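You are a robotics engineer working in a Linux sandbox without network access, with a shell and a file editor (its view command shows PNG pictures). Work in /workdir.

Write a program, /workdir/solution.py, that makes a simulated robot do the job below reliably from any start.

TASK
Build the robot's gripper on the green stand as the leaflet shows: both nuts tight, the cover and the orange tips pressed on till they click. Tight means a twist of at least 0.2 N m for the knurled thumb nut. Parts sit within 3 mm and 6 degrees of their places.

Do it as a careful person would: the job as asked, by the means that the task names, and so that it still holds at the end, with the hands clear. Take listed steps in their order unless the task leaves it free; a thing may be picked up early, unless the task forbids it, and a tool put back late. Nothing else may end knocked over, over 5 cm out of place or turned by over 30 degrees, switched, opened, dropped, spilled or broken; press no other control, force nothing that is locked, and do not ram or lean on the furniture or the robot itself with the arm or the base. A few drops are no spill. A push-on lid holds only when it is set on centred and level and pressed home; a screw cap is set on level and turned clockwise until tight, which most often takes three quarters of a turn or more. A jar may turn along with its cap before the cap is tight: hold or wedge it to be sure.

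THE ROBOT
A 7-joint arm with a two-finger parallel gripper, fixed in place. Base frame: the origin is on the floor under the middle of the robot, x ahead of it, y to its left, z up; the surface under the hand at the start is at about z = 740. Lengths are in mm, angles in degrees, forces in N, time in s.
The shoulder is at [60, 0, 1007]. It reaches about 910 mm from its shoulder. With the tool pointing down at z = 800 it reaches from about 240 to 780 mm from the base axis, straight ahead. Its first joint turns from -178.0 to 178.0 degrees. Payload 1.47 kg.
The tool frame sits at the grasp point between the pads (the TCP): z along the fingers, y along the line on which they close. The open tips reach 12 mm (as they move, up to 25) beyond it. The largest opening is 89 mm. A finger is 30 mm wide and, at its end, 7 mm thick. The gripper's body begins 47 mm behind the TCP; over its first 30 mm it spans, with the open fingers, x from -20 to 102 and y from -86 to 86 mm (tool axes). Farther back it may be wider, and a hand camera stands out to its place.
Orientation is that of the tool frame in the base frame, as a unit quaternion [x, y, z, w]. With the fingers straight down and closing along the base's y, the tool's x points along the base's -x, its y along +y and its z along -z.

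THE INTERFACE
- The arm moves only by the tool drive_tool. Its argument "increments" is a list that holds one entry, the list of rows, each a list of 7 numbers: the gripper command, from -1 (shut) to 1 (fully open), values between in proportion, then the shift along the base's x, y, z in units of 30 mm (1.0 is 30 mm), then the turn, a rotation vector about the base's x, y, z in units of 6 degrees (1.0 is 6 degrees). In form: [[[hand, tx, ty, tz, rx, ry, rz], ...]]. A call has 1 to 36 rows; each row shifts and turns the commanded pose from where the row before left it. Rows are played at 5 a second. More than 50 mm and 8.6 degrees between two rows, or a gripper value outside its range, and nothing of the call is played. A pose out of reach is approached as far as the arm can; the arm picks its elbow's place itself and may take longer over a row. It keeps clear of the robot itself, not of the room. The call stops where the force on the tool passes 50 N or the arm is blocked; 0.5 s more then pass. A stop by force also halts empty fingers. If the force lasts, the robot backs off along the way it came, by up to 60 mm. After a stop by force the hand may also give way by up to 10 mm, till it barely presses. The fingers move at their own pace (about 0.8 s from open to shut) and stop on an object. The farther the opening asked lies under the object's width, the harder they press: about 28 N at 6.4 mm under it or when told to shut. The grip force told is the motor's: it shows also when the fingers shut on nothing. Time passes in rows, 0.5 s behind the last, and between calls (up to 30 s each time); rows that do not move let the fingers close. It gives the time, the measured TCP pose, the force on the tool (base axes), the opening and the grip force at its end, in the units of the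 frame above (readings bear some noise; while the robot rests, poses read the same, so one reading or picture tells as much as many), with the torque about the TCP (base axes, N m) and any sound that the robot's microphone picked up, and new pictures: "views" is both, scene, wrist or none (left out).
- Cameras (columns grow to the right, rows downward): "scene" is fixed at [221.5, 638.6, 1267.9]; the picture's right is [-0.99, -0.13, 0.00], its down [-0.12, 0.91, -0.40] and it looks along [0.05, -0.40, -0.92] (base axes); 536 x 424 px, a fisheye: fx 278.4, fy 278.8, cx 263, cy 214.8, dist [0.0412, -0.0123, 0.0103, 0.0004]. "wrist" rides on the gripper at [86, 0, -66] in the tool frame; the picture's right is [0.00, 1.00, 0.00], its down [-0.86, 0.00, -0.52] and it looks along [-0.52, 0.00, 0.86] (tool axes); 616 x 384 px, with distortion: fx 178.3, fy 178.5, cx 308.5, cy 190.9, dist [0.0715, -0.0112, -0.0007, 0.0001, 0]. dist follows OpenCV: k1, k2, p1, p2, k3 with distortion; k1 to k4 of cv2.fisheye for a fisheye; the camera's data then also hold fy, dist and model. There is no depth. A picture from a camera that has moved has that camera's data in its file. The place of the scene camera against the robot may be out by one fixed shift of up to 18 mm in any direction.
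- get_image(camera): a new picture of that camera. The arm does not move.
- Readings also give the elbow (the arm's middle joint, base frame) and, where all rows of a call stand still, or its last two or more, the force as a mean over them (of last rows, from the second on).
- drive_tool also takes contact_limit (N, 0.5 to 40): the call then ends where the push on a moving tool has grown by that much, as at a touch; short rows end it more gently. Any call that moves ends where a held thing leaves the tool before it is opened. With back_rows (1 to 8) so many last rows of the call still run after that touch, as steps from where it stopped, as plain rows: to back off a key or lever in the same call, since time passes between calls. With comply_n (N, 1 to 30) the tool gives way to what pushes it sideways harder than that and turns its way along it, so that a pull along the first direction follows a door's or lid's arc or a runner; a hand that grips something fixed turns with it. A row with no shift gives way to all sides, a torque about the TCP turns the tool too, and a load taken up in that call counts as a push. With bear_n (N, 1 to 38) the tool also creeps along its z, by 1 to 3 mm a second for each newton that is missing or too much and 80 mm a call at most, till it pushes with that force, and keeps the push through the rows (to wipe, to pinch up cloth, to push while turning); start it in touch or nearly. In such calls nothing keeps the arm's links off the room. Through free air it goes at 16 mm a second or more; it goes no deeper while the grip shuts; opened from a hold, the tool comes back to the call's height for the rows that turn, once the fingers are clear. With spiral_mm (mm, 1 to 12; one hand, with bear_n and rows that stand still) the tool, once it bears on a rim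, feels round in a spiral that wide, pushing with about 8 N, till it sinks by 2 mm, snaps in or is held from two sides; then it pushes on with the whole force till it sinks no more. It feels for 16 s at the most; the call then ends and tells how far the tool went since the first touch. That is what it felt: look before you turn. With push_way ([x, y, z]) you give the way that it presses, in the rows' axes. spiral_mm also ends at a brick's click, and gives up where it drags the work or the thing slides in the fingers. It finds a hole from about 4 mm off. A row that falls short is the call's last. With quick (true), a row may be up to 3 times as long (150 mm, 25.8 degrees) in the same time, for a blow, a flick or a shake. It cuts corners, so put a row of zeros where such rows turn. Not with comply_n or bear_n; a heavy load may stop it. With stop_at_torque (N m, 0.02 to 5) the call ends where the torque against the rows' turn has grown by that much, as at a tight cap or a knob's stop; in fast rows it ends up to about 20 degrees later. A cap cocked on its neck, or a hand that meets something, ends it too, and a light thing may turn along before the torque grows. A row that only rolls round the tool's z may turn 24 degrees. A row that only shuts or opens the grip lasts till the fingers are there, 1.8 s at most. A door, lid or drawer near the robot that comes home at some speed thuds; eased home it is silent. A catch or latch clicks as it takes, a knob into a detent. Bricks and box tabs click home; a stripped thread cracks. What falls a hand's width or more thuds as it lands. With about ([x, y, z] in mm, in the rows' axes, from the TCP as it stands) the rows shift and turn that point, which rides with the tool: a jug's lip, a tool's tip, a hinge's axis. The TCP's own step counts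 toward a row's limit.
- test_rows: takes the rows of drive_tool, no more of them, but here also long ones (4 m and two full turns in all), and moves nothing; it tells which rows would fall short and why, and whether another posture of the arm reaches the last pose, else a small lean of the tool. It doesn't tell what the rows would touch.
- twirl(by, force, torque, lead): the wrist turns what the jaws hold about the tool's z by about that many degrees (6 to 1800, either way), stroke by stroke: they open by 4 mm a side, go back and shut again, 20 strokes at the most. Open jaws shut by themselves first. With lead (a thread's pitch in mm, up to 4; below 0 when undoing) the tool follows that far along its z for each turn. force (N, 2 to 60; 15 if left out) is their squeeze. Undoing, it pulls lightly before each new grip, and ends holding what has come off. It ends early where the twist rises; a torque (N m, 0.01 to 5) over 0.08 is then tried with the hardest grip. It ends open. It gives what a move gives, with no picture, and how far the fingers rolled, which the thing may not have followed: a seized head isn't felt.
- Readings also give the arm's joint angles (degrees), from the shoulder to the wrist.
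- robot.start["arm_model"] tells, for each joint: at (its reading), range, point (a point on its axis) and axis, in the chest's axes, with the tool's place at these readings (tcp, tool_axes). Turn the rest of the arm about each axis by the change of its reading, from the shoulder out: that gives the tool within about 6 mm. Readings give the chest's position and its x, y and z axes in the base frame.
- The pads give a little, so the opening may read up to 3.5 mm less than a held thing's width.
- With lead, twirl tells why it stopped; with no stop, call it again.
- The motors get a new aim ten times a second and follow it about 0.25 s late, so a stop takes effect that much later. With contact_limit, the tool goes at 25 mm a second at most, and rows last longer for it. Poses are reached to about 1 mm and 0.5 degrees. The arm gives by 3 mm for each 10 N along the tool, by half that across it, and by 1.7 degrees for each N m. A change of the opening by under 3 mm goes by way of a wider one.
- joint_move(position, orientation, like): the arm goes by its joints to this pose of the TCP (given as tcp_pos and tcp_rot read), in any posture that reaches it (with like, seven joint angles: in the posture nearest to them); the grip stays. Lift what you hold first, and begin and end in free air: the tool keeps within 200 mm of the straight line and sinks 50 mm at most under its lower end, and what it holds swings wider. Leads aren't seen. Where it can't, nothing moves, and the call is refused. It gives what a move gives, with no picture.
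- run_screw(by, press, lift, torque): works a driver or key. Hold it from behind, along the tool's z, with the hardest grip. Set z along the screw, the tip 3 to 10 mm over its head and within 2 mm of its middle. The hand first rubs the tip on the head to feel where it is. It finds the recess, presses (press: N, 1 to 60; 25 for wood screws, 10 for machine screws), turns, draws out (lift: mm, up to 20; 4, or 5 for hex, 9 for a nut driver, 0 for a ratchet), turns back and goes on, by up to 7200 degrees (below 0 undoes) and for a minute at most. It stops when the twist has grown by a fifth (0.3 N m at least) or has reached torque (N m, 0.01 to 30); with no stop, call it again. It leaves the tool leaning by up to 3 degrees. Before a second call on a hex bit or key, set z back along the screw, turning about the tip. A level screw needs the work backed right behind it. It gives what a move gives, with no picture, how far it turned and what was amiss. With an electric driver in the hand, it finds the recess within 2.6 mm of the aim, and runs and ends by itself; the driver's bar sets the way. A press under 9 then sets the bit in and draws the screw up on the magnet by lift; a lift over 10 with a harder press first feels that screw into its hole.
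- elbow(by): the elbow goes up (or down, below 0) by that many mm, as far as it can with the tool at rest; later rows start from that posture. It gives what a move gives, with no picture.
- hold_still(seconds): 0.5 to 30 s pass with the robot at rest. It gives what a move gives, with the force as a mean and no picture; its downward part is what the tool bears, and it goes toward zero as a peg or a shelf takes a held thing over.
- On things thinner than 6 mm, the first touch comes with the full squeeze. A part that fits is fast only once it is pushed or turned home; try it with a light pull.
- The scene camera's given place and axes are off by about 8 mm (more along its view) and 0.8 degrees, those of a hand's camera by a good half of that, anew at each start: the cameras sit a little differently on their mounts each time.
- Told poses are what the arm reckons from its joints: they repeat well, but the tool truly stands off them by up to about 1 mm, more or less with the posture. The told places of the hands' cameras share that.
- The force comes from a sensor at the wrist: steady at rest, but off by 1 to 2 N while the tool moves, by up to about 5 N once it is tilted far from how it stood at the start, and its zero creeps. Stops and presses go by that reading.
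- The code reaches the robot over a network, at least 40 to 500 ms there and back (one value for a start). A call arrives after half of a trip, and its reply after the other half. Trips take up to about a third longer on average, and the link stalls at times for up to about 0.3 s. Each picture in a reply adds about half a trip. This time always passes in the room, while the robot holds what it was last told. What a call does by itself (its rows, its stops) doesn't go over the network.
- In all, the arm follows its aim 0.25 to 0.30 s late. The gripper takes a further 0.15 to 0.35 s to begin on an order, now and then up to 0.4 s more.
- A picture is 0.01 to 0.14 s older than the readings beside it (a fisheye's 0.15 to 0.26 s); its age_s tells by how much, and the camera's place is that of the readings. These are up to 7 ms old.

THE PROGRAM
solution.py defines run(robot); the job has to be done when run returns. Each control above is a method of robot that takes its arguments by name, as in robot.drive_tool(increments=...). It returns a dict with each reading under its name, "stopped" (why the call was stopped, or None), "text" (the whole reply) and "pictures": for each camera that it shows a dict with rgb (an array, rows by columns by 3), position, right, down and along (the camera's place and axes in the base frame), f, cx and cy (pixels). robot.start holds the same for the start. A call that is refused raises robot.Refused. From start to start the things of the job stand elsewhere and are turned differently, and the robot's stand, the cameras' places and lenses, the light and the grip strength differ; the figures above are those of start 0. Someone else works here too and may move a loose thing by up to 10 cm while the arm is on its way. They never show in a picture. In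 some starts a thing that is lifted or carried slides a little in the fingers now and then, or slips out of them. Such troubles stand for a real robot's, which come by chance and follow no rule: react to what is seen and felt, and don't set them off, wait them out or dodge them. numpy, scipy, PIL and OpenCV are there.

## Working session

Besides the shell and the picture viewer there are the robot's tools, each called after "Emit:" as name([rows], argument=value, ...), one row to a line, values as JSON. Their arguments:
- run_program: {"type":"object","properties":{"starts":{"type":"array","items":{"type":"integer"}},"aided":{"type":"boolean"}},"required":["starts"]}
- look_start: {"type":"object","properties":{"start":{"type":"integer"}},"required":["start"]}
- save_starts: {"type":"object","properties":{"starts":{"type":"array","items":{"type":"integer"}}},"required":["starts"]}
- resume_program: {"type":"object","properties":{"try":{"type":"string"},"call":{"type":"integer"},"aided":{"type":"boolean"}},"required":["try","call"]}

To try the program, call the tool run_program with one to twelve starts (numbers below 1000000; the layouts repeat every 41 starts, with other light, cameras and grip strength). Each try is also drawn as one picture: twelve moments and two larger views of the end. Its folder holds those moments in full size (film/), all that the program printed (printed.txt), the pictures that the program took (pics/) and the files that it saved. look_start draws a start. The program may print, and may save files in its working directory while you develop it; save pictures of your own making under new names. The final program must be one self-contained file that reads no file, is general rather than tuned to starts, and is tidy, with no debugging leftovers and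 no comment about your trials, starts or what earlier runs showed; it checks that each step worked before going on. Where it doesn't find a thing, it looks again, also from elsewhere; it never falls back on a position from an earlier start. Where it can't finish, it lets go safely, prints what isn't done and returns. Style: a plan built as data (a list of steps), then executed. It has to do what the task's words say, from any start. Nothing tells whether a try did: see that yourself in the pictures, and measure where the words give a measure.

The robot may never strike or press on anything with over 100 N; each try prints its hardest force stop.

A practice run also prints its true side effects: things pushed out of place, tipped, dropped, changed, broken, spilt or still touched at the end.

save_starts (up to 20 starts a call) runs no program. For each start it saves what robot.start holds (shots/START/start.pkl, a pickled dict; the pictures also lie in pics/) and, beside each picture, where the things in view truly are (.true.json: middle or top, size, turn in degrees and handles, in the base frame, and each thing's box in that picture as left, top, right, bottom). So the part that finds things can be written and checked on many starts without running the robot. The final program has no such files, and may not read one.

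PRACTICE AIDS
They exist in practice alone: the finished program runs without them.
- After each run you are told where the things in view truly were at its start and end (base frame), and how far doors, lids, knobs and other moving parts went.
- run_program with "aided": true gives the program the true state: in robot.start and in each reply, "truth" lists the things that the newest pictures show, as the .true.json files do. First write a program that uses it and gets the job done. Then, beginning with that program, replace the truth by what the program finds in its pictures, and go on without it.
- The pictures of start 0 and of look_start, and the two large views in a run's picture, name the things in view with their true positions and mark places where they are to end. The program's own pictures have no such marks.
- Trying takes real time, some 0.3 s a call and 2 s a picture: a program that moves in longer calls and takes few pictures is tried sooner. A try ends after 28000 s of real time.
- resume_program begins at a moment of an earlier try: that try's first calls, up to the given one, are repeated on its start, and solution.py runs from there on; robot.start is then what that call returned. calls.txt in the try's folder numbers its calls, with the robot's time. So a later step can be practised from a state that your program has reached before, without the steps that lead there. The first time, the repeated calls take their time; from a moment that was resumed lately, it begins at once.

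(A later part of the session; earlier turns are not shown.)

```bash
cd /workdir/dev; cat i_job.py
```

```text
from h_grasp import *
# ---------------------------------------------------------------- the job

TOUCH = 4.0         # N: a push of this much ends a gentle move
ABOVE_PARTS = 72    # mm over the bench: the empty hand passes over every loose part
STAND_OFF = 14      # mm over its goal at which a load is looked at and brought into line
NEAR = 4.5          # mm: a part that a picture shows this close to its place is in it
WORK_AREA = 520     # mm round the stand, within which parts are looked for
PITCH = 1.25        # mm, of the thumb nuts' thread

# A search, round by round: the camera's distance from the spot (None for the whole bench) and its height,
# the radius that is searched, and the grade that ends it.
SEARCH = ((90, 170, 170, CLEAR), (130, 210, 260, CLEAR), (None, None, 900, CLEAR), (70, 150, 900, SURE))


class Setback(Exception):
    """Something went otherwise than planned; the step can be tried again."""


class Stuck(Exception):
    """The job cannot be finished."""


class Job:
    def __init__(self, robot):
        self.robot = robot
        self.arm = Arm(robot)
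        self.bench = self.planner = None
        self.load = None            # the part in the hand
        self.held = None            # its pose in the tool frame
        self.width = 0              # its width between the pads
        self.rolled = 0             # degrees by which the present nut has been turned down its stud
        self.checks_due = 0         # how many more times the jaws may be looked at and slid
        self.missing = []           # kinds of parts that have to be looked for, each with its last known place

    # ------------------------------------------------------------ getting about

    def travel(self, goal, opening=None):
        arm = self.arm
        points, floor = hand_points(round(max(arm.opening, opening or 0))), ABOVE_PARTS
        if self.load:
            load = carried(self.held, part_points(self.load.kind))
            points, floor = np.vstack([points, load, load + 10 * UP]), 14
        else:
            arm.untwist(self.bench.frame)
            lift = self.planner.headroom(arm.tool, points, floor)
            if 3 < lift < np.inf:
                arm.rise(lift)
        poses = self.planner.route(goal, points, floor)
        if poses and opening:
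            arm.order = opening
        arrived = poses and arm.follow(poses)
        self.check_load()
        if not arrived or norm((goal - arm.tool)[:3, 3]) > 15:
            self.planner.shunned.append(goal)
            arm.rise(15)
            arm.untwist(self.bench.frame)
            raise Setback("the hand did not get through")

    def hover_over(self, tool, top):
        """A pose raised until the fingertips are over a height and over all loose parts."""
        lowest = carried(tool, hand_points(20))[:, 2].min()
        return raised(tool, max(TABLE + ABOVE_PARTS, top + 10) - lowest)

    def look_from(self, eyes, spins):
        views = []
        for tool in filter(lambda tool: tool is not None, map(self.planner.viewpoint, eyes, spins)):
            with suppress(Setback):
                self.travel(tool, 8)
                views.append(self.arm.look())
        return views

    def look_round(self, point, distance, height):
        spins = np.array([-120, -40, 40, 120]) * np.copysign(1, -self.arm.spin(self.arm.tool))
        centre = np.array([*point[:2], max(TABLE, point[2] - 50) + height])
        return self.look_from(centre + distance * heading(self.arm.azimuth(point) - spins), spins)

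    def survey(self):
        """Pictures of the whole work area, in a round trip along its front and its back."""
        columns = np.arange(-290, 391, 170)
        eyes = [(x, 60, 240) for x in columns[::-1]] + [(x, -130, 240) for x in columns]
        return self.look_from(carried(self.bench.frame, np.roll(eyes, -2, axis=0)), [0] * len(eyes))

    # ------------------------------------------------------------ finding things

    def sight_stand(self):
        """The stand's rough pose, seen past the open or the shut fingers, or else from further round."""
        arm = self.arm
        home, sightings = arm.tool, [find_stand(View(self.robot.start, arm.camera))]
        arm.grip(8)
        for swing in (0, 25, -25, 50, -50):
            arm.move(nudged(home, arm.shoulder, [0, 0, 0, 0, 0, swing]))
            sightings.append(find_stand(arm.look()))
            score, stand = max(sightings, key=lambda pair: pair[0])
            if score > SURE:
                return stand
        raise Stuck("the green stand is not in sight")

    def overlook(self, stand):
        """Goes above the stand; gives its pose with y pointing away from the robot, and the picture."""
        arm = self.arm
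        for back in (60, 90, 120):
            outward = arm.azimuth(stand[:3, 3])
            above = stand[:3, 3] - back * heading(outward) + 280 * UP
            arm.swing(tool_pose(above, outward - 180 - np.clip(arm.joints[6], -130, 130)))
            arm.swing(tool_pose(above, outward - 180, lean_toward(outward, 15)))
            arm.raise_elbow()
            arm.untwist(stand)
            view = arm.look()
            score, seen = find_stand(view)
            if score > SURE:
                return seen @ level(yaw=180 * (seen[:3, 1] @ heading(outward) < 0)), view
        raise Stuck("the green stand cannot be made out")

    def locate_stand(self):
        """Finds the stand, and from pictures all round it the true place of the camera."""
        arm = self.arm
        stand, overview = self.overlook(self.sight_stand())
        views = [overview]
        for spin, height in ((0, 150), (-120, 110), (-60, 150), (60, 150), (120, 110)):
            yaw = arm.azimuth(stand[:3, 3]) - 180 - spin
            if not arm.swing(tool_pose(stand[:3, 3] + height * UP + 50 * heading(yaw), yaw)):
                raise Stuck("the hand met something above the stand")
            views.append(arm.look())
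        self.lay_out(stand, views)
        return views

    def lay_out(self, stand, views):
        """Sets up the model of the bench from all pictures so far."""
        stand = calibrate(STAND, stand, views)
        if support(STAND, stand, views)[0] < SURE:
            raise Stuck("the pictures do not agree on the stand's place")
        self.bench = Bench(stand)
        self.bench.map_room(views)
        self.planner = Planner(self.arm, self.bench)

    def take_stock(self):
        views = self.locate_stand() + self.survey()
        self.lay_out(self.bench.frame, views)
        bench, centre = self.bench, self.bench.frame[:3, 3]
        kinds = (HOUSING, COVER, HOLDER, RING, PINION, TIP, CHUCK, JAW, FINGER, NUT, DOWEL)
        for grade, kind in product((CLEAR, SURE), kinds):
            area = bench.around(centre, 700 if kind is CHUCK else WORK_AREA)
            bench.search(kind, NEEDED[kind] or (4 if kind is CHUCK else 1), views, area, grade)
        if all([self.account_for(kind) for kind in NEEDED]):
            bench.backdrop = bench.blanked(views, 7)

    def account_for(self, kind):
        """Looks all over the bench for whichever parts of a kind are not known; true if all are known then."""
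        for _ in range(NEEDED[kind] - len(self.bench.parts(kind))):
            self.seek(kind, self.bench.frame[:3, 3])
        return len(self.bench.parts(kind)) == NEEDED[kind]

    def seek(self, kind, point):
        """Looks for a part round a point, then round the best lead so far and over the whole bench."""
        bench, views, lead, best = self.bench, [], point, Sighting()
        seats = [bench.frame @ level(slide, 0, step.depth * share) @ step.place
                 for step in bench.pending(PLAN)[:1] if step.kind is kind
                 for share, slide in product((0, 0.5, 1), range(-6, 7, 3) if step.jaw else [0])]
        for distance, height, radius, grade in SEARCH:
            views += self.look_round(lead, distance, height) if distance else self.survey()
            area = bench.around(point, radius) & bench.around(bench.frame[:3, 3], WORK_AREA)
            if kind is DOWEL:
                bench.follow_holder(views, area)
            found = bench.sight(kind, views, point, area, seats + bench.dowel_seats() * (kind is DOWEL))
            best = found if found.score > SURE else best
            if best.score > grade:
                bench.enter(kind, best.pose)
                return
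            lead = carried(found.pose, kind.shape.middle) if found.score > FAINT else point

    def lose(self, part, point):
        """Takes a loose part off the model of the bench, to be looked for round a point."""
        if not part.step:
            self.bench.forget(part)
            self.missing.append((part.kind, point))

    def doubt(self, part, reason):
        """Gives up the belief in a part's pose; gives the setback to raise."""
        self.bench.doubted.append(part)
        self.lose(part, part.middle)
        return Setback(f"the {part.kind.name} {reason}")

    def confirm(self, part):
        """Corrects a part's pose from a new picture; gives how far it was off, or None if it does not show."""
        seen = self.bench.relocate(part, [self.arm.look()])
        if seen.score < FAINT:
            return None
        before, part.pose = part.pose, seen.pose
        return mismatch(part.kind, before, part.pose)

    # ------------------------------------------------------------ picking up and putting down

    def check_load(self):
        """A load that is gone will have fallen a little way back, since the arm takes time to stop."""
        arm = self.arm
        if self.load and arm.opening < self.width - 6:
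            part, self.load = self.load, None
            back = (arm.origin - arm.tool)[:3, 3] * [1, 1, 0]
            self.lose(part, carried(arm.tool @ self.held, part.shape.middle) + back * 70 / max(70, norm(back)))
            raise Setback(f"the {part.kind.name} slipped out of the fingers")

    def poise(self, part, height):
        """Brings the fingertips to a height over a part's top; gives the tool pose in which they would touch it."""
        found = self.planner.fingertips_on(part)
        if not found:
            raise self.doubt(part, "is where the fingertips cannot get at it")
        touching, opening = found
        self.travel(raised(touching, height), opening)
        self.arm.align(raised(touching, height), np.zeros(3))
        return touching

    def drag_clear(self, part):
        """Draws a part into the open with the fingertips, if it is seen and felt where it should be."""
        arm = self.arm
        touching = self.poise(part, 25)
        error = self.confirm(part)
        if error is not None and error < 6:
            if not arm.sink(31, TOUCH - 1, 1.5) and abs((arm.tool - touching)[2, 3]) < 5:
                arm.move(level(*self.planner.way_out(part)) @ arm.tool, 3, bear_n=6, push_way=[0, 0, -1])
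            arm.rise(30, 8)

    def approach(self, part, step):
        """Chooses a grasp and hovers over the part, until a close picture agrees with the plan."""
        for _ in range(3):
            grasp = self.planner.grasp(part, step, self.bench.frame @ step.place)
            if grasp is None:
                if not part.step:
                    self.drag_clear(part)
                raise self.doubt(part, "lay where the hand could not grip it")
            twin = inverse(part.pose) @ grasp.pick.where
            self.travel(self.hover_over(grasp.pick.where @ grasp.hold.approach, part.top), grasp.pick.opening)
            error = self.confirm(part)
            if error is None:
                raise self.doubt(part, "is not where it was")
            if error < 3:
                return grasp, twin
        raise self.doubt(part, "does not keep still")

    def take_hold(self, part, step):
        """Grips a part where it is; gives the grasp."""
        arm = self.arm
        grasp, twin = self.approach(part, step)
        hold = grasp.hold
        goal = part.pose @ twin @ hold.approach
        pinch = np.array([0, 0, tip_reach(hold.width)])
        arm.align(raised(goal, arm.tool[2, 3] - goal[2, 3]), pinch)
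        arm.sink(arm.tool[2, 3] - goal[2, 3] - 2, TOUCH, 5)
        if arm.tool[2, 3] - goal[2, 3] > 4:
            self.planner.shunned.append(goal)
            self.lose(part, part.middle)
            raise Setback(f"the fingers met something on the way to the {part.kind.name}")
        if (self.confirm(part) or 0) > 3:
            raise Setback(f"the {part.kind.name} has shifted")
        goal = part.pose @ twin @ hold.approach
        arm.align(goal, pinch)
        arm.grip(0)
        arm.stay(2)
        if abs(arm.opening - hold.width) > 3.5:
            arm.grip(grasp.pick.opening)
            raise self.doubt(part, "is not between the fingers as it should be")
        self.bench.things.remove(part)
        self.load, self.width = part, hold.width
        self.held = level(*carried(inverse(arm.tool), goal[:3, 3]) * [1, 0, 1]) @ inverse(hold.tool)
        return grasp

    def lift(self, grasp):
        part, self.rolled = self.load, 0
        free = self.arm.move(raised(self.arm.tool, 10), 5, contact_limit=12)
        self.check_load()
        if not free:
            self.let_go(grasp.pick.opening)
            raise self.doubt(part, "is held fast")

    def present(self, where):
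        """Brings the load into line just above a pose, if a picture shows that it still sits as it was taken."""
        arm, kind = self.arm, self.load.kind
        goal = raised(where, STAND_OFF) @ inverse(self.held)
        self.travel(goal)
        view = arm.look()
        self.check_load()
        slipped = None if kind.mirror else slipped_pose(kind.shape, view.tool @ self.held, view)
        if slipped is not None:
            self.held = inverse(view.tool) @ slipped
            raise Setback(f"the {kind.name} has slid in the fingers")
        aligned = arm.align(goal, self.held[:3, 3])
        self.check_load()
        if not aligned:
            self.planner.shunned.append(goal)
            raise Setback(f"the {kind.name} could not be brought into line")

    def gap(self, where):
        """How far the load is above a pose."""
        self.check_load()
        return (self.arm.tool @ self.held - where)[2, 3]

    def let_go(self, opening, free_push=0.0):
        """Takes the push off the load, opens and rises clear of it."""
        arm, part = self.arm, self.load
        arm.rise(np.clip((arm.push - free_push - 1) / 3.3, 0, 6))
        part.pose, self.load = arm.tool @ self.held, None
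        self.bench.things.append(part)
        arm.grip(opening)
        arm.move(self.hover_over(arm.tool, part.top), 8)

    def park(self, stance):
        """Puts the load down on the bench, to be looked at and gripped anew."""
        part = self.load
        self.present(stance.where)
        free_push = self.arm.push
        self.arm.sink(self.gap(stance.where) + 6, TOUCH - 1)
        self.check_load()
        self.let_go(stance.opening, free_push)
        self.planner.worn[self.width] += 1
        self.lose(part, part.middle)

    def unload(self):
        """Parks whatever the hand holds: upright if it can, else in any way in which it will lie."""
        if not self.load:
            return
        for rest in resting_poses(self.load.kind):
            spots = [twin for spot in self.planner.parking(self.load, [rest])
                     for twin in twins(self.load.kind, spot, 30)]
            stance = self.planner.stance(self.load, inverse(self.held), self.width, spots, LEAVING)
            if stance.opening:
                return self.park(stance)
        raise Stuck(f"there is no place to put the {self.load.kind.name} down")

    # ------------------------------------------------------------ fitting parts

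    def insert(self, step, stance):
        """Lowers the load into its place, feeling for the way in if need be, and lets go; true if it is home."""
        arm, part, where = self.arm, self.load, stance.where
        enough = {"seat": 1.5, "click": 3, "screw": step.depth + 1.5}[step.fixing]
        entered = max(enough, step.depth - 4)
        bearing_down = {"bear_n": 15 if step.fixing == "click" else 8, "push_way": [0, 0, -1]}
        self.present(raised(where, step.depth))
        free_push, self.checks_due = arm.push, 5
        arm.sink(self.gap(where) + 3, TOUCH)
        if self.gap(where) > enough:
            arm.stay(12, **bearing_down)
        if self.gap(where) > enough and arm.push < free_push + 3:
            arm.sink(self.gap(where) + 3, TOUCH)
        # Circling with a part that has already entered would lever its jaw against the cover.
        if self.gap(where) > (entered if step.jaw else enough):
            arm.stay(12, spiral_mm=4, **bearing_down)
        gap = self.gap(where)
        if gap > entered:
            arm.rise(step.depth + STAND_OFF - gap, 5)
            raise Setback(f"the {part.kind.name} did not go in")
        if step.fixing == "screw":
            return self.tighten()
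        self.let_go(stance.opening, free_push)
        return gap < 1.5 and step.fixing == "seat"

    def turn_nut(self, calls, until, **options):
        """Twirls the nut between the fingers until a test holds, unwinding the wrist in between; true if it does."""
        arm, start = self.arm, self.arm.tool
        for _ in range(calls):
            self.rolled += arm.twirl(**options) * np.sign(options["by"])
            if until():
                return True
            arm.grip(self.width + 13)
            arm.swing(raised(start, (arm.tool - start)[2, 3]))
            arm.raise_elbow()
        return False

    def tighten(self):
        """Turns the held nut until it is tight; one that binds before it has run down the stud comes off again."""
        arm, part = self.arm, self.load
        arm.stay(4, bear_n=4)
        tight = self.turn_nut(6, lambda: "torque asked for" in arm.stop, by=1800, force=15, torque=0.3, lead=PITCH)
        if tight and self.rolled < 900:
            tight = False
            if self.turn_nut(4, lambda: arm.opening < self.width + 3 and "no room" not in arm.stop,
                             by=-1800, force=30, torque=1.0, lead=-PITCH):
                arm.order = 0
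                arm.rise(STAND_OFF + 8, 5)
                raise Setback("the thumb nut went on askew")
        self.let_go(self.width + 13)
        if not tight:
            self.lose(part, part.middle)
            raise Setback("the thumb nut does not get tight")
        return True

    def press(self, part, step):
        """Pushes a part home with the fingertips, and feels whether its top is then at the right height."""
        arm = self.arm
        touching, self.checks_due = self.poise(part, step.depth + 8), 5
        for force, pace in ((20, 2), (28, 1)) if step.fixing == "click" else ((10, 2),):
            arm.sink((arm.tool - touching)[2, 3] + 4 + force / 3, force, pace)
            excess = (arm.tool - touching)[2, 3]
            if arm.clicks and excess < 2.7:
                break
        arm.rise(25, 8)
        if not -1.7 < excess < 2.7:
            raise self.doubt(part, "does not sit at the right height")
        self.travel(raised(touching, 45), 50)

    def is_in_place(self, kind, where, step, height):
        """Whether a pose lies in a step's place, or above it by up to a height; a jaw may have slid along."""
        frame = self.bench.frame
        shift = frame[:3, :3].T @ (carried(where, kind.shape.middle) - carried(frame @ step.place, kind.shape.middle))
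        slide = np.clip(shift[0], -8, 8) if step.jaw else 0
        return -3 < shift[2] < height and mismatch(kind, where, frame @ level(slide, 0, shift[2]) @ step.place) < NEAR

    def secure(self, part, step, home):
        """Makes sure by sight, and where in doubt by touch, that a part that has been let go is in its place."""
        part.pose = self.bench.frame @ step.place
        seen = self.bench.inspect(part, step, self.arm.look()) if home else Sighting()
        if seen.score < FAINT:
            self.press(part, step)
            seen = self.bench.inspect(part, step, self.arm.look())
        if seen.score > SURE and not self.is_in_place(part.kind, seen.pose, step, 3):
            self.lose(part, part.middle)
            raise Setback(f"the {part.kind.name} sits off its place")
        part.step = step

    def worst_drift(self):
        """Of the topmost parts on the jaws, the one that a picture shows farthest along from its place, and how far."""
        frame, riders = self.bench.frame, self.bench.riders()
        beside = carried(frame, np.array([0, -45, max(part.top for part in riders) - TABLE + 45]))
        self.travel(tool_pose(beside, bearing(frame[:, 0]) - 90), 8)
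        view = self.arm.look()
        drifts = [self.bench.drift(part, view) for part in riders]
        for part, drift in zip(riders, drifts):
            if drift is None:
                part.step = None
                self.lose(part, part.middle)
                raise Setback(f"the fitted {part.kind.name} does not show")
        return max(zip(riders, drifts), key=lambda pair: abs(pair[1]))

    def centre_jaws(self):
        """Slides the jaws, which nothing holds in their channel, back to their places."""
        frame = self.bench.frame
        while self.checks_due and self.bench.riders():
            self.checks_due -= 1
            part, drift = self.worst_drift()
            if abs(drift) < 1.3:
                self.checks_due = 0
                return
            part.pose = frame @ level(drift) @ part.step.place
            grasp = self.take_hold(part, part.step)
            self.arm.align(level(*-drift * frame[:3, 0]) @ self.arm.tool, np.zeros(3))
            self.let_go(grasp.pick.opening)
            part.pose = frame @ part.step.place

    def heed_pops(self):
        """A pop means that a part which had clicked has come loose, so all of them have to be pressed again."""
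        if self.arm.pops:
            self.arm.pops = self.arm.clicks = 0
            for thing in self.bench.things:
                if thing.step and thing.step.fixing == "click":
                    thing.step = None

    def attempt(self, step):
        """One go at fitting a part, or at putting it where it can be gripped for that."""
        bench = self.bench
        if not self.account_for(step.kind):
            raise Stuck(f"a {step.kind.name} is not to be found")
        part = min(bench.loose(step.kind), key=lambda part: norm(part.middle - (bench.frame @ step.place)[:3, 3]))
        if step.fixing != "screw" and self.is_in_place(part.kind, part.pose, step, step.depth - 4):
            return self.secure(part, step, home=False)
        on_stud = step.fixing == "screw" and self.is_in_place(part.kind, part.pose, step, step.depth + 2)
        grasp = self.take_hold(part, step)
        if on_stud:
            return self.secure(part, step, self.tighten())
        self.lift(grasp)
        if grasp.direct:
            self.secure(part, step, self.insert(step, grasp.put))
        else:
            self.park(grasp.put)

    def carry_out(self, steps):
        """Works until all of some steps are done, clearing up after each go."""
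        self.arm.clicks = self.rolled = 0
        self.planner.shunned.clear()
        self.planner.worn.clear()
        for _ in range(16):
            try:
                self.unload()
                while self.missing:
                    self.seek(*self.missing.pop())
                self.centre_jaws()
                self.heed_pops()
                if not self.bench.pending(steps):
                    return
                self.attempt(self.bench.pending(steps)[0])
            except (Setback, self.robot.Refused) as setback:
                print(f"Setback: {setback}.")
        if self.bench.pending(steps):
            raise Stuck(f"the {steps[-1].kind.name} could not be fitted")

    def withdraw(self):
        """Puts down what the hand still holds, and takes the hand away from the work."""
        arm = self.arm
        with suppress(Setback, Stuck):
            self.unload()
        if self.load:
            arm.sink(arm.tool[2, 3] - TABLE, TOUCH)
            self.let_go(self.width + 10, arm.push)
        if self.bench:
            away = carried(self.bench.frame, np.array([0, -120, 260]))
            self.travel(tool_pose(away, arm.azimuth(away) - 180))


def run(robot):
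    job = Job(robot)
    try:
        job.take_stock()
        for count in range(1, len(PLAN) + 1):
            job.carry_out(PLAN[:count])
        print("The gripper is built.")
    except (Stuck, robot.Refused) as trouble:
        left = job.bench.pending(PLAN) if job.bench else PLAN
        print(f"Stopped: {trouble}. Not done: {', '.join(step.kind.name for step in left)}.")
    try:
        job.withdraw()
    except (Setback, robot.Refused):
        job.arm.rise(60)
```

```bash
cd /workdir/dev; cat h_grasp.py f_parts.py
```

```text
from g_bench import *
# ---------------------------------------------------------------- choosing grasps and routes

COMING = ((14, 0), (8, 1.5), (28, 2))       # how much wider than a part the hand opens, and what that costs
LEAVING = ((10, 0), (6, 1))
WRIST = skin(plain_shape(disc(60, corners=8), 120).solids, 25) - 60 * UP


@dataclass(eq=False)
class Hold:
    """The tool's pose in the frame of a part: as it comes, and once the pads have squared the part up."""
    approach: np.ndarray
    tool: np.ndarray
    width: float
    square: bool            # it is firm and exact enough for fitting the part
    cost: float


@dataclass
class Stance:
    """A part's pose, and how far the hand opens around it there."""
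    cost: float = np.inf
    where: np.ndarray = None
    opening: int = 0


@dataclass
class Grasp:
    hold: Hold
    pick: Stance
    put: Stance
    direct: bool = False    # the part goes straight to its place, not to a spot where it is gripped anew

    @property
    def cost(self):
        return self.hold.cost + self.pick.cost + self.put.cost


@lru_cache(maxsize=None)
def holds(kind):
    """All ways to hold a kind, the plainest first: tilted in the pads' plane, shifted, shallow or askew."""
    tilts = [0] + [sign * tilt for tilt in (*range(10, 91, 8), 100, 112, 135, 158) for sign in (1, -1)]
    sides = (0, 180) if kind.symmetry == 360 else (0,)
    variants = [*product((0, -5, 5, -10, 10), (False, True), [0]), *product((0, -10, 10), [False], (-10, 10, -20, 20))]
    found = []
    for (rank, grip), side, tilt, (shift, shallow, skew) in product(enumerate(kind.grips), sides, tilts, variants):
        depth = min(grip.pinch - grip.tips, 2.5 if shallow else 7 if tilt else np.inf)
        pinch = level(z=grip.pinch, yaw=side) @ pose(turn=grip.turn) @ pose(turn=(0, tilt, 0)) @ DOWN
        back = level(shift, 0, depth - tip_reach(grip.width))
        lean = pose(turn=(skew, 0, 0)) @ level(z=np.tan(np.radians(abs(skew))) * grip.width / 4)
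        cost = 1.5 * rank + bool(tilt) + 0.04 * shift ** 2 + 7 * shallow + 0.8 * abs(skew)
        square = abs(tilt) < 40 and not (shallow or skew or grip.turn == ENDWISE)
        found.append(Hold(pinch @ lean @ back, pinch @ back, grip.width, square, cost))
    return sorted(found, key=lambda hold: hold.cost)


class Planner:
    """Finds poses and paths in which the hand is within reach and clear of what stands on the bench."""

    def __init__(self, arm, bench):
        self.arm, self.bench = arm, bench
        self.shunned = []       # tool poses that have not worked
        self.worn = Counter()   # how often a part has been put down again from a grip of each width

    def crowding(self, points, ignore=None):
        """Zero for points with ample room at their sides, infinite for points that touch something."""
        if self.bench.clearance(points, ignore, 2) < 1:
            return np.inf
        return 0.2 * (7 - self.bench.clearance(points + 6 * UP, ignore, 7)) ** 2

    def stance(self, part, tool, width, poses, slacks, bound=np.inf):
        """The best of a part's poses for a tool pose in its frame, if it costs less than a bound."""
        best, poses = Stance(bound), np.reshape(poses, (-1, 4, 4))
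        tools = poses @ tool
        lowest = (tools[:, 2, :3] @ hand_corners(round(width)).T).min(1) + tools[:, 2, 3]
        underneath = (poses[:, 2, 2] > 0.7) & (np.abs(tools[:, 2, 1]) > 0.55)       # a finger would topple the part
        if lowest.max(initial=0) < TABLE + 1:
            return Stance()
        strains = np.where((lowest > TABLE + 1) & ~underneath, self.arm.strain(tools), np.inf)
        for other in self.shunned:
            alike = (tools[:, :3, :3] * other[:3, :3]).sum((1, 2)) > 2.9
            strains += 25 * (alike & (norm((tools - other)[:, :2, 3]) < 25))
        for index, (slack, extra) in product(np.argsort(strains)[:np.sum(strains < bound)], slacks):
            opening, cost = round(width + slack), strains[index] + extra
            if cost < best.cost and part.shape.distance(carried(tool, hand_points(opening))).min() > 1:
                hand = carried(tools[index], np.vstack([hand_points(opening), hand_points(round(width))]))
                cost += self.crowding(np.vstack([hand, self.arm.wrist(tools[index]) + WRIST]), part)
                if cost < best.cost:
                    best = Stance(cost, poses[index], opening)
        return best if best.opening else Stance()

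    def transfer(self, part, options, sources, targets, bound=np.inf):
        """The cheapest grasp among some holds that takes a part from one of some poses to one of some others."""
        best = None
        for hold in options:
            if hold.cost < bound:
                pick = self.stance(part, hold.approach, hold.width, sources, COMING, bound - hold.cost)
                if pick.opening:
                    put = self.stance(part, hold.tool, hold.width, targets, LEAVING, bound - hold.cost - pick.cost)
                    if put.opening:
                        best = Grasp(hold, pick, put)
                        bound = best.cost
        return best

    def parking(self, part, rests):
        """Poses at free spots in which a part may be put down in some resting poses."""
        poses = np.array([level(*spot, yaw) @ rest for spot in self.bench.free_spots(part, self.arm.shoulder)
                          for rest in rests for yaw in range(0, 360, 30)]).reshape(-1, 4, 4)
        return poses[[self.bench.clearance(carried(where, part_points(part.kind)), part, 12) > 10 for where in poses]]

    def grasp(self, part, step, place):
        """The best way to take a part to its place, or else to a spot where it can be gripped better."""
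        kind, options = part.kind, holds(part.kind)
        picks, places = twins(kind, part.pose), twins(kind, place)
        square = options[:1] if step.fixing == "screw" else [hold for hold in options if hold.square]
        direct = self.transfer(part, square, [pick for pick in picks if tilt_of(pick) < 3], places)
        if part.step:
            return direct and replace(direct, direct=True)
        detour = 7 + min(self.stance(part, options[0].tool, options[0].width, places, LEAVING).cost, 20)
        gain = direct.cost - detour if direct else np.inf
        options = [replace(hold, cost=hold.cost + 4 * max(self.worn[hold.width] - 1, 0)) for hold in options]
        parked = self.transfer(part, options, picks, self.parking(part, [np.eye(4)]), gain) if gain > 0 else None
        if direct:
            return parked or replace(direct, direct=True)
        return parked if parked and parked.cost < 22 else self.righting(part, options, parked)

    def righting(self, part, options, best):
        """The best grasp so far, or a better one that sets a fallen part down nearly upright or lays it handier."""
        kind = part.kind
        picks, standing = twins(kind, part.pose), self.parking(part, [np.eye(4), *tipped_poses(kind, 30)])
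        total = best.cost if best else np.inf
        tipped = self.transfer(part, options, picks, standing, total - 3)
        if tipped:
            best, total = tipped, tipped.cost + 3
        sides = [[twin for where in self.parking(part, [rest]) for twin in twins(kind, where, 90)]
                 for rest in resting_poses(kind) if 80 < tilt_of(rest) < 120]
        for lying in sides:
            second = self.transfer(part, options, lying, standing, min(total - 4, 30))
            first = second and self.transfer(part, options, picks, twins(kind, second.pick.where), total - second.cost)
            if first:
                best, total = first, first.cost + second.cost
        return best or self.transfer(part, options, picks, sum(sides, []))

    def headroom(self, tool, points, floor):
        """How far a pose has to rise for its points to clear everything; infinite if that does not help."""
        points = carried(tool, points)
        for lift in max(0, TABLE + floor - points[:, 2].min()) + np.arange(0, 200, 10):
            if self.bench.clearance(points + lift * UP, limit=12) > 10:
                return lift
        return np.inf

    def path(self, corners, points, floor):
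        """Straight legs through some poses, raised over whatever is in the way; None if that does not help."""
        poses, spin = [self.arm.tool], self.arm.joints[6]
        for corner in corners:
            poses += self.arm.line(poses[-1], corner, 25, spin)
            spin = self.arm.spin(corner)
        lifts = [0] + [self.headroom(tool, points, floor) for tool in poses[1:-1]] + [0]
        if not np.isfinite(lifts).all():
            return None
        heights = ndimage.maximum_filter1d([tool[2, 3] + lift for tool, lift in zip(poses, lifts)], 3)
        heights = (heights - 15 * np.abs(np.subtract.outer(*[range(len(poses))] * 2))).max(1)
        poses = [raised(tool, height - tool[2, 3]) for tool, height in zip(poses, heights)]
        return self.arm.line(self.arm.tool, poses[0], 14) + poses[1:] + self.arm.line(poses[-1], corners[-1], 14)

    def route(self, goal, points, floor):
        """Poses to a goal that keep points of the tool frame clear and above a floor: directly, or by the stand's front."""
        ends = (self.arm.tool, goal)
        hub = carried(self.bench.frame, np.array([0, -90, 0])) * [1, 1, 0] + (ends[0] + goal)[2, 3] / 2 * UP
        swung = [level(yaw=self.arm.azimuth(hub) - self.arm.azimuth(end[:3, 3])) @ end for end in ends]
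        detours = [[], [tool_pose(hub, *split(end)) for end in swung], [tool_pose(hub, *split(end)) for end in ends],
                   [tool_pose(hub, split(end)[0]) for end in swung]]
        best, fewest = None, np.inf
        for detour in detours:
            poses = self.path(detour + [goal], points, floor)
            short = self.arm.shortfall(poses) if poses else [True]
            if not short[-1] and sum(short) < fewest:
                best, fewest = poses, sum(short)
            if not fewest:
                break
        return best

    def viewpoint(self, eye, spin=0):
        """A tool pose with the wrist at some spin that puts the camera near a point, looking down; or None."""
        arm, outward = self.arm, self.arm.azimuth(eye)
        lean = lean_toward(outward, np.clip((arm.distance(eye) - 400) / 6, 0, 31))
        tool = tool_pose((0, 0, 0), outward - 180 - spin, lean)
        tool[:3, 3] = eye - carried(tool, WRIST_CAMERA)
        tool[:3, 3] += heading(outward) * max(0, 280 - arm.distance(tool[:3, 3]))
        inward = (self.bench.frame - tool)[:3, 3] * [1, 1, 0] - heading(outward) * 150
        for share in np.arange(0, 0.6, 0.1):
            trial = level(*inward * share) @ tool
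            if np.isfinite(arm.strain(trial)) and self.bench.clearance(carried(trial, hand_points(8))) > 25:
                return trial
        return None

    def fingertips_on(self, part):
        """The tool pose and the opening with which the fingertips rest on a part's top, upright if possible; or None."""
        corners = carried(part.pose, part.shape.corners)
        crown, along = corners[corners[:, 2] > part.top - 1].mean(0), bearing(part.pose[:, 0])
        for angle in (0, 30, 45):
            options = []
            for opening, yaw, side in product((1, 12), range(0, 360, 90), range(0, 360 if angle else 1, 45)):
                tool = tool_pose(crown, along + yaw, heading(along + side) * angle) @ level(z=-tip_reach(opening))
                tool = raised(tool, crown[2] - carried(tool, hand_corners(opening))[:, 2].min())
                room = self.crowding(carried(raised(tool, 2), hand_points(opening)), part)
                options.append((self.arm.strain(tool) + room + 0.3 * opening, tool, opening))
            cost, tool, opening = min(options, key=lambda option: option[0])
            if np.isfinite(cost):
                return tool, opening
        return None

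    def way_out(self, part):
        """The shift that draws a part, and the hand on it, away from its neighbours and into easy reach."""
        bench = self.bench
        points = np.vstack([carried(part.pose, part_points(part.kind)), carried(self.arm.tool, hand_points(1))])

        def merit(shift):
            room = sum(bench.clearance(points + shift * share, part, 25) for share in (0.3, 0.6, 1))
            remote = max(abs(self.arm.distance(part.middle + shift) - 480) - 130, 0)
            return room - remote + 100 * bench.top[bench.cell(part.middle + 2 * shift)]

        return max(45 * heading(np.arange(0, 360, 30)), key=merit)
from e_arm import *
# ---------------------------------------------------------------- the parts and the plan

@dataclass(frozen=True)
class Grip:
    """Two faces of a part to pinch, turned from its y axis; the heights of the pinch and of the fingertips."""
    turn: tuple
    width: float
    pinch: float
    tips: float


ACROSS, ALONG, ENDWISE = (0, 0, 0), (0, 0, 90), (90, 0, 0)


@dataclass(eq=False)
class Kind:
    name: str
    shape: Shape
    colour: str
    tops: tuple                 # heights of the faces that show its colour from above
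    symmetry: int               # it looks the same after this many degrees; 0 if it is round
    grips: tuple = ()
    reversible: bool = False    # it may be used upside down
    mirror: bool = False        # its sides are so shiny that they hardly show
    lift: float = 0.0           # how high above the bench it is laid out


DOWEL = Kind("dowel pin", dowel_shape(), "grey", (34,), 0,
             (Grip(ACROSS, 12, 26, 18), Grip(ENDWISE, 34, 17, 13)), reversible=True, mirror=True)
RING = Kind("centring ring", ring_shape(), "brass", (14, 28), 0,
            (Grip(ACROSS, 28, 22, 17), Grip(ENDWISE, 28, 14, 7)), reversible=True)
HOUSING = Kind("housing", housing_shape(), "black", (10, 26), 180, (Grip(ACROSS, 56, 28, 15),))
NUT = Kind("thumb nut", nut_shape(), "grey", (36,), 0,
           (Grip(ACROSS, 25.5, 32, 27.5), Grip(ACROSS, 25.5, 24, 18), Grip(ENDWISE, 36, 18, 11)))
PINION = Kind("pinion", pinion_shape(), "brass", (13,), 0,
              (Grip(ACROSS, 20, 8, 2.5), Grip(ACROSS, 20, 11, 7)), reversible=True)
JAW = Kind("jaw", jaw_shape(), "grey", (13, 43), 360,
           (Grip(ACROSS, 20, 32, 22), Grip(ALONG, 16, 32, 22), Grip(ACROSS, 42.6, 8, 2), Grip(ENDWISE, 43.5, 21.7, 15)))
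COVER = Kind("cover", cover_shape(), "blue", (8,), 180, (Grip(ACROSS, 56, 5, 1.5),), reversible=True, lift=12)
FINGER = Kind("finger", finger_shape(), "grey", (40, 62), 360,
              (Grip(ACROSS, 30, 30, 20), Grip(ALONG, 26, 18, 10), Grip(ACROSS, 30, 40, 33)))
TIP = Kind("orange tip", tip_shape(), "orange", (22,), 180,
           (Grip(ACROSS, 30, 14, 6), Grip(ALONG, 18, 14, 6), Grip(ACROSS, 30, 19, 16.2), Grip(ALONG, 18, 19, 16.2),
            Grip(ENDWISE, 22, 11, 4), Grip(ALONG, 18, 6, 2)))
HOLDER = Kind("dowel block", holder_shape(), "blue", (17,), 180)
CHUCK = Kind("collet chuck", chuck_shape(), "grey", (58, 98), 0)

STAND = stand_shape()
COVER_REST = plain_shape(oblong(42, 72), 11.5)
LEAFLET = leaflet_shape()
WALL = plain_shape(span(2, 400, -2000, 2000), 1000, span(-28, 400, -2000, 2000))
DOWEL_SEATS = (level(-24, 0, 5), level(24, 0, 5))


@dataclass(eq=False)
class Step:
    """A part's place in the stand's frame, the height at which it first meets the assembly, and how it is fixed."""
    kind: Kind
    place: np.ndarray
    entry: float
    fixing: str = "seat"
    jaw: str = None         # the jaw with which it slides along the housing

    @property
    def depth(self):
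        return self.entry - self.place[2, 3]


PLAN = [
    Step(DOWEL, level(-35.8, 0, 16), 30),
    Step(DOWEL, level(35.8, 0, 16), 30),
    Step(RING, level(0, 0, 16), 30),
    Step(HOUSING, level(0, 0, 30), 50),
    Step(NUT, level(-85, 0, 40), 48, "screw"),
    Step(NUT, level(85, 0, 40), 48, "screw"),
    Step(PINION, level(0, 0, 56), 76.5),
    Step(JAW, level(-36, 0, 56), 70, jaw="left"),
    Step(JAW, level(36, 0, 56, 180), 70, jaw="right"),
    Step(COVER, level(0, 0, 70), 99.5, "click"),
    Step(FINGER, level(-36, 0, 81.5), 99.5, jaw="left"),
    Step(FINGER, level(36, 0, 81.5, 180), 99.5, jaw="right"),
    Step(TIP, level(-30, 0, 129.4), 143.5, "click", jaw="left"),
    Step(TIP, level(30, 0, 129.4), 143.5, "click", jaw="right"),
]
NEEDED = Counter(step.kind for step in PLAN)


def twins(kind, where, step=15):
    """The poses in which a part looks the same as in this one; a round one is turned in steps."""
    turns = [level(yaw=yaw) for yaw in range(0, 360, kind.symmetry or step)]
    if kind.reversible:
        turns += [turn @ pose(2 * kind.shape.middle * UP, (0, 180, 0)) for turn in turns]
    return where @ np.array(turns)


def mismatch(kind, one, other):
    """How far apart two poses of a part are, at its farthest corner."""
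    corners = np.column_stack([kind.shape.corners, np.ones(len(kind.shape.corners))])
    return np.linalg.norm((twins(kind, one, 5) - other) @ corners.T, axis=1).max(1).min()


@lru_cache(maxsize=None)
def part_points(kind):
    return skin(kind.shape.solids, 8)


@lru_cache(maxsize=None)
def resting_poses(kind):
    """The ways in which a part can lie on a level face at height zero, upright first."""
    planes = ConvexHull(kind.shape.corners).equations
    centre = kind.shape.filling.mean(0)
    rests = [np.eye(4)]
    for *normal, offset in planes:
        normal = np.array(normal)
        foot = centre - (normal @ centre + offset) * normal
        if (planes[:, :3] @ foot + planes[:, 3]).max() > 0.01:
            continue
        if not kind.symmetry:
            normal = np.array([norm(normal[:2]), 0, normal[2]])
        axis = np.cross(normal, -UP) + [0, 1e-9, 0]
        rest = pose(turn=axis / norm(axis) * angle_between(normal, -UP))
        rest[:3, 3] = -carried(rest, kind.shape.middle) * [1, 1, 0] - offset * UP
        if all(angle_between(twin[2, :3], rest[2, :3]) > 20 for other in rests for twin in twins(kind, other)):
            rests.append(rest)
    return rests


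@lru_cache(maxsize=None)
def tipped_poses(kind, limit):
    """Poses in which a part stands on an edge of its foot, tipped by up to a limit and so little that it falls back."""
    corners, centre = kind.shape.corners, kind.shape.filling.mean(0)
    poses = []
    for side in range(0, kind.symmetry or 1, 90):
        overhang = ((corners[corners[:, 2] < 0.1] - centre) @ heading(side)).max()
        tipped = pose(turn=heading(side + 90) * min(limit, 0.55 * np.degrees(np.arctan2(overhang, centre[2]))))
        poses.append(raised(tipped, -carried(tipped, corners)[:, 2].min()))
    return poses
```

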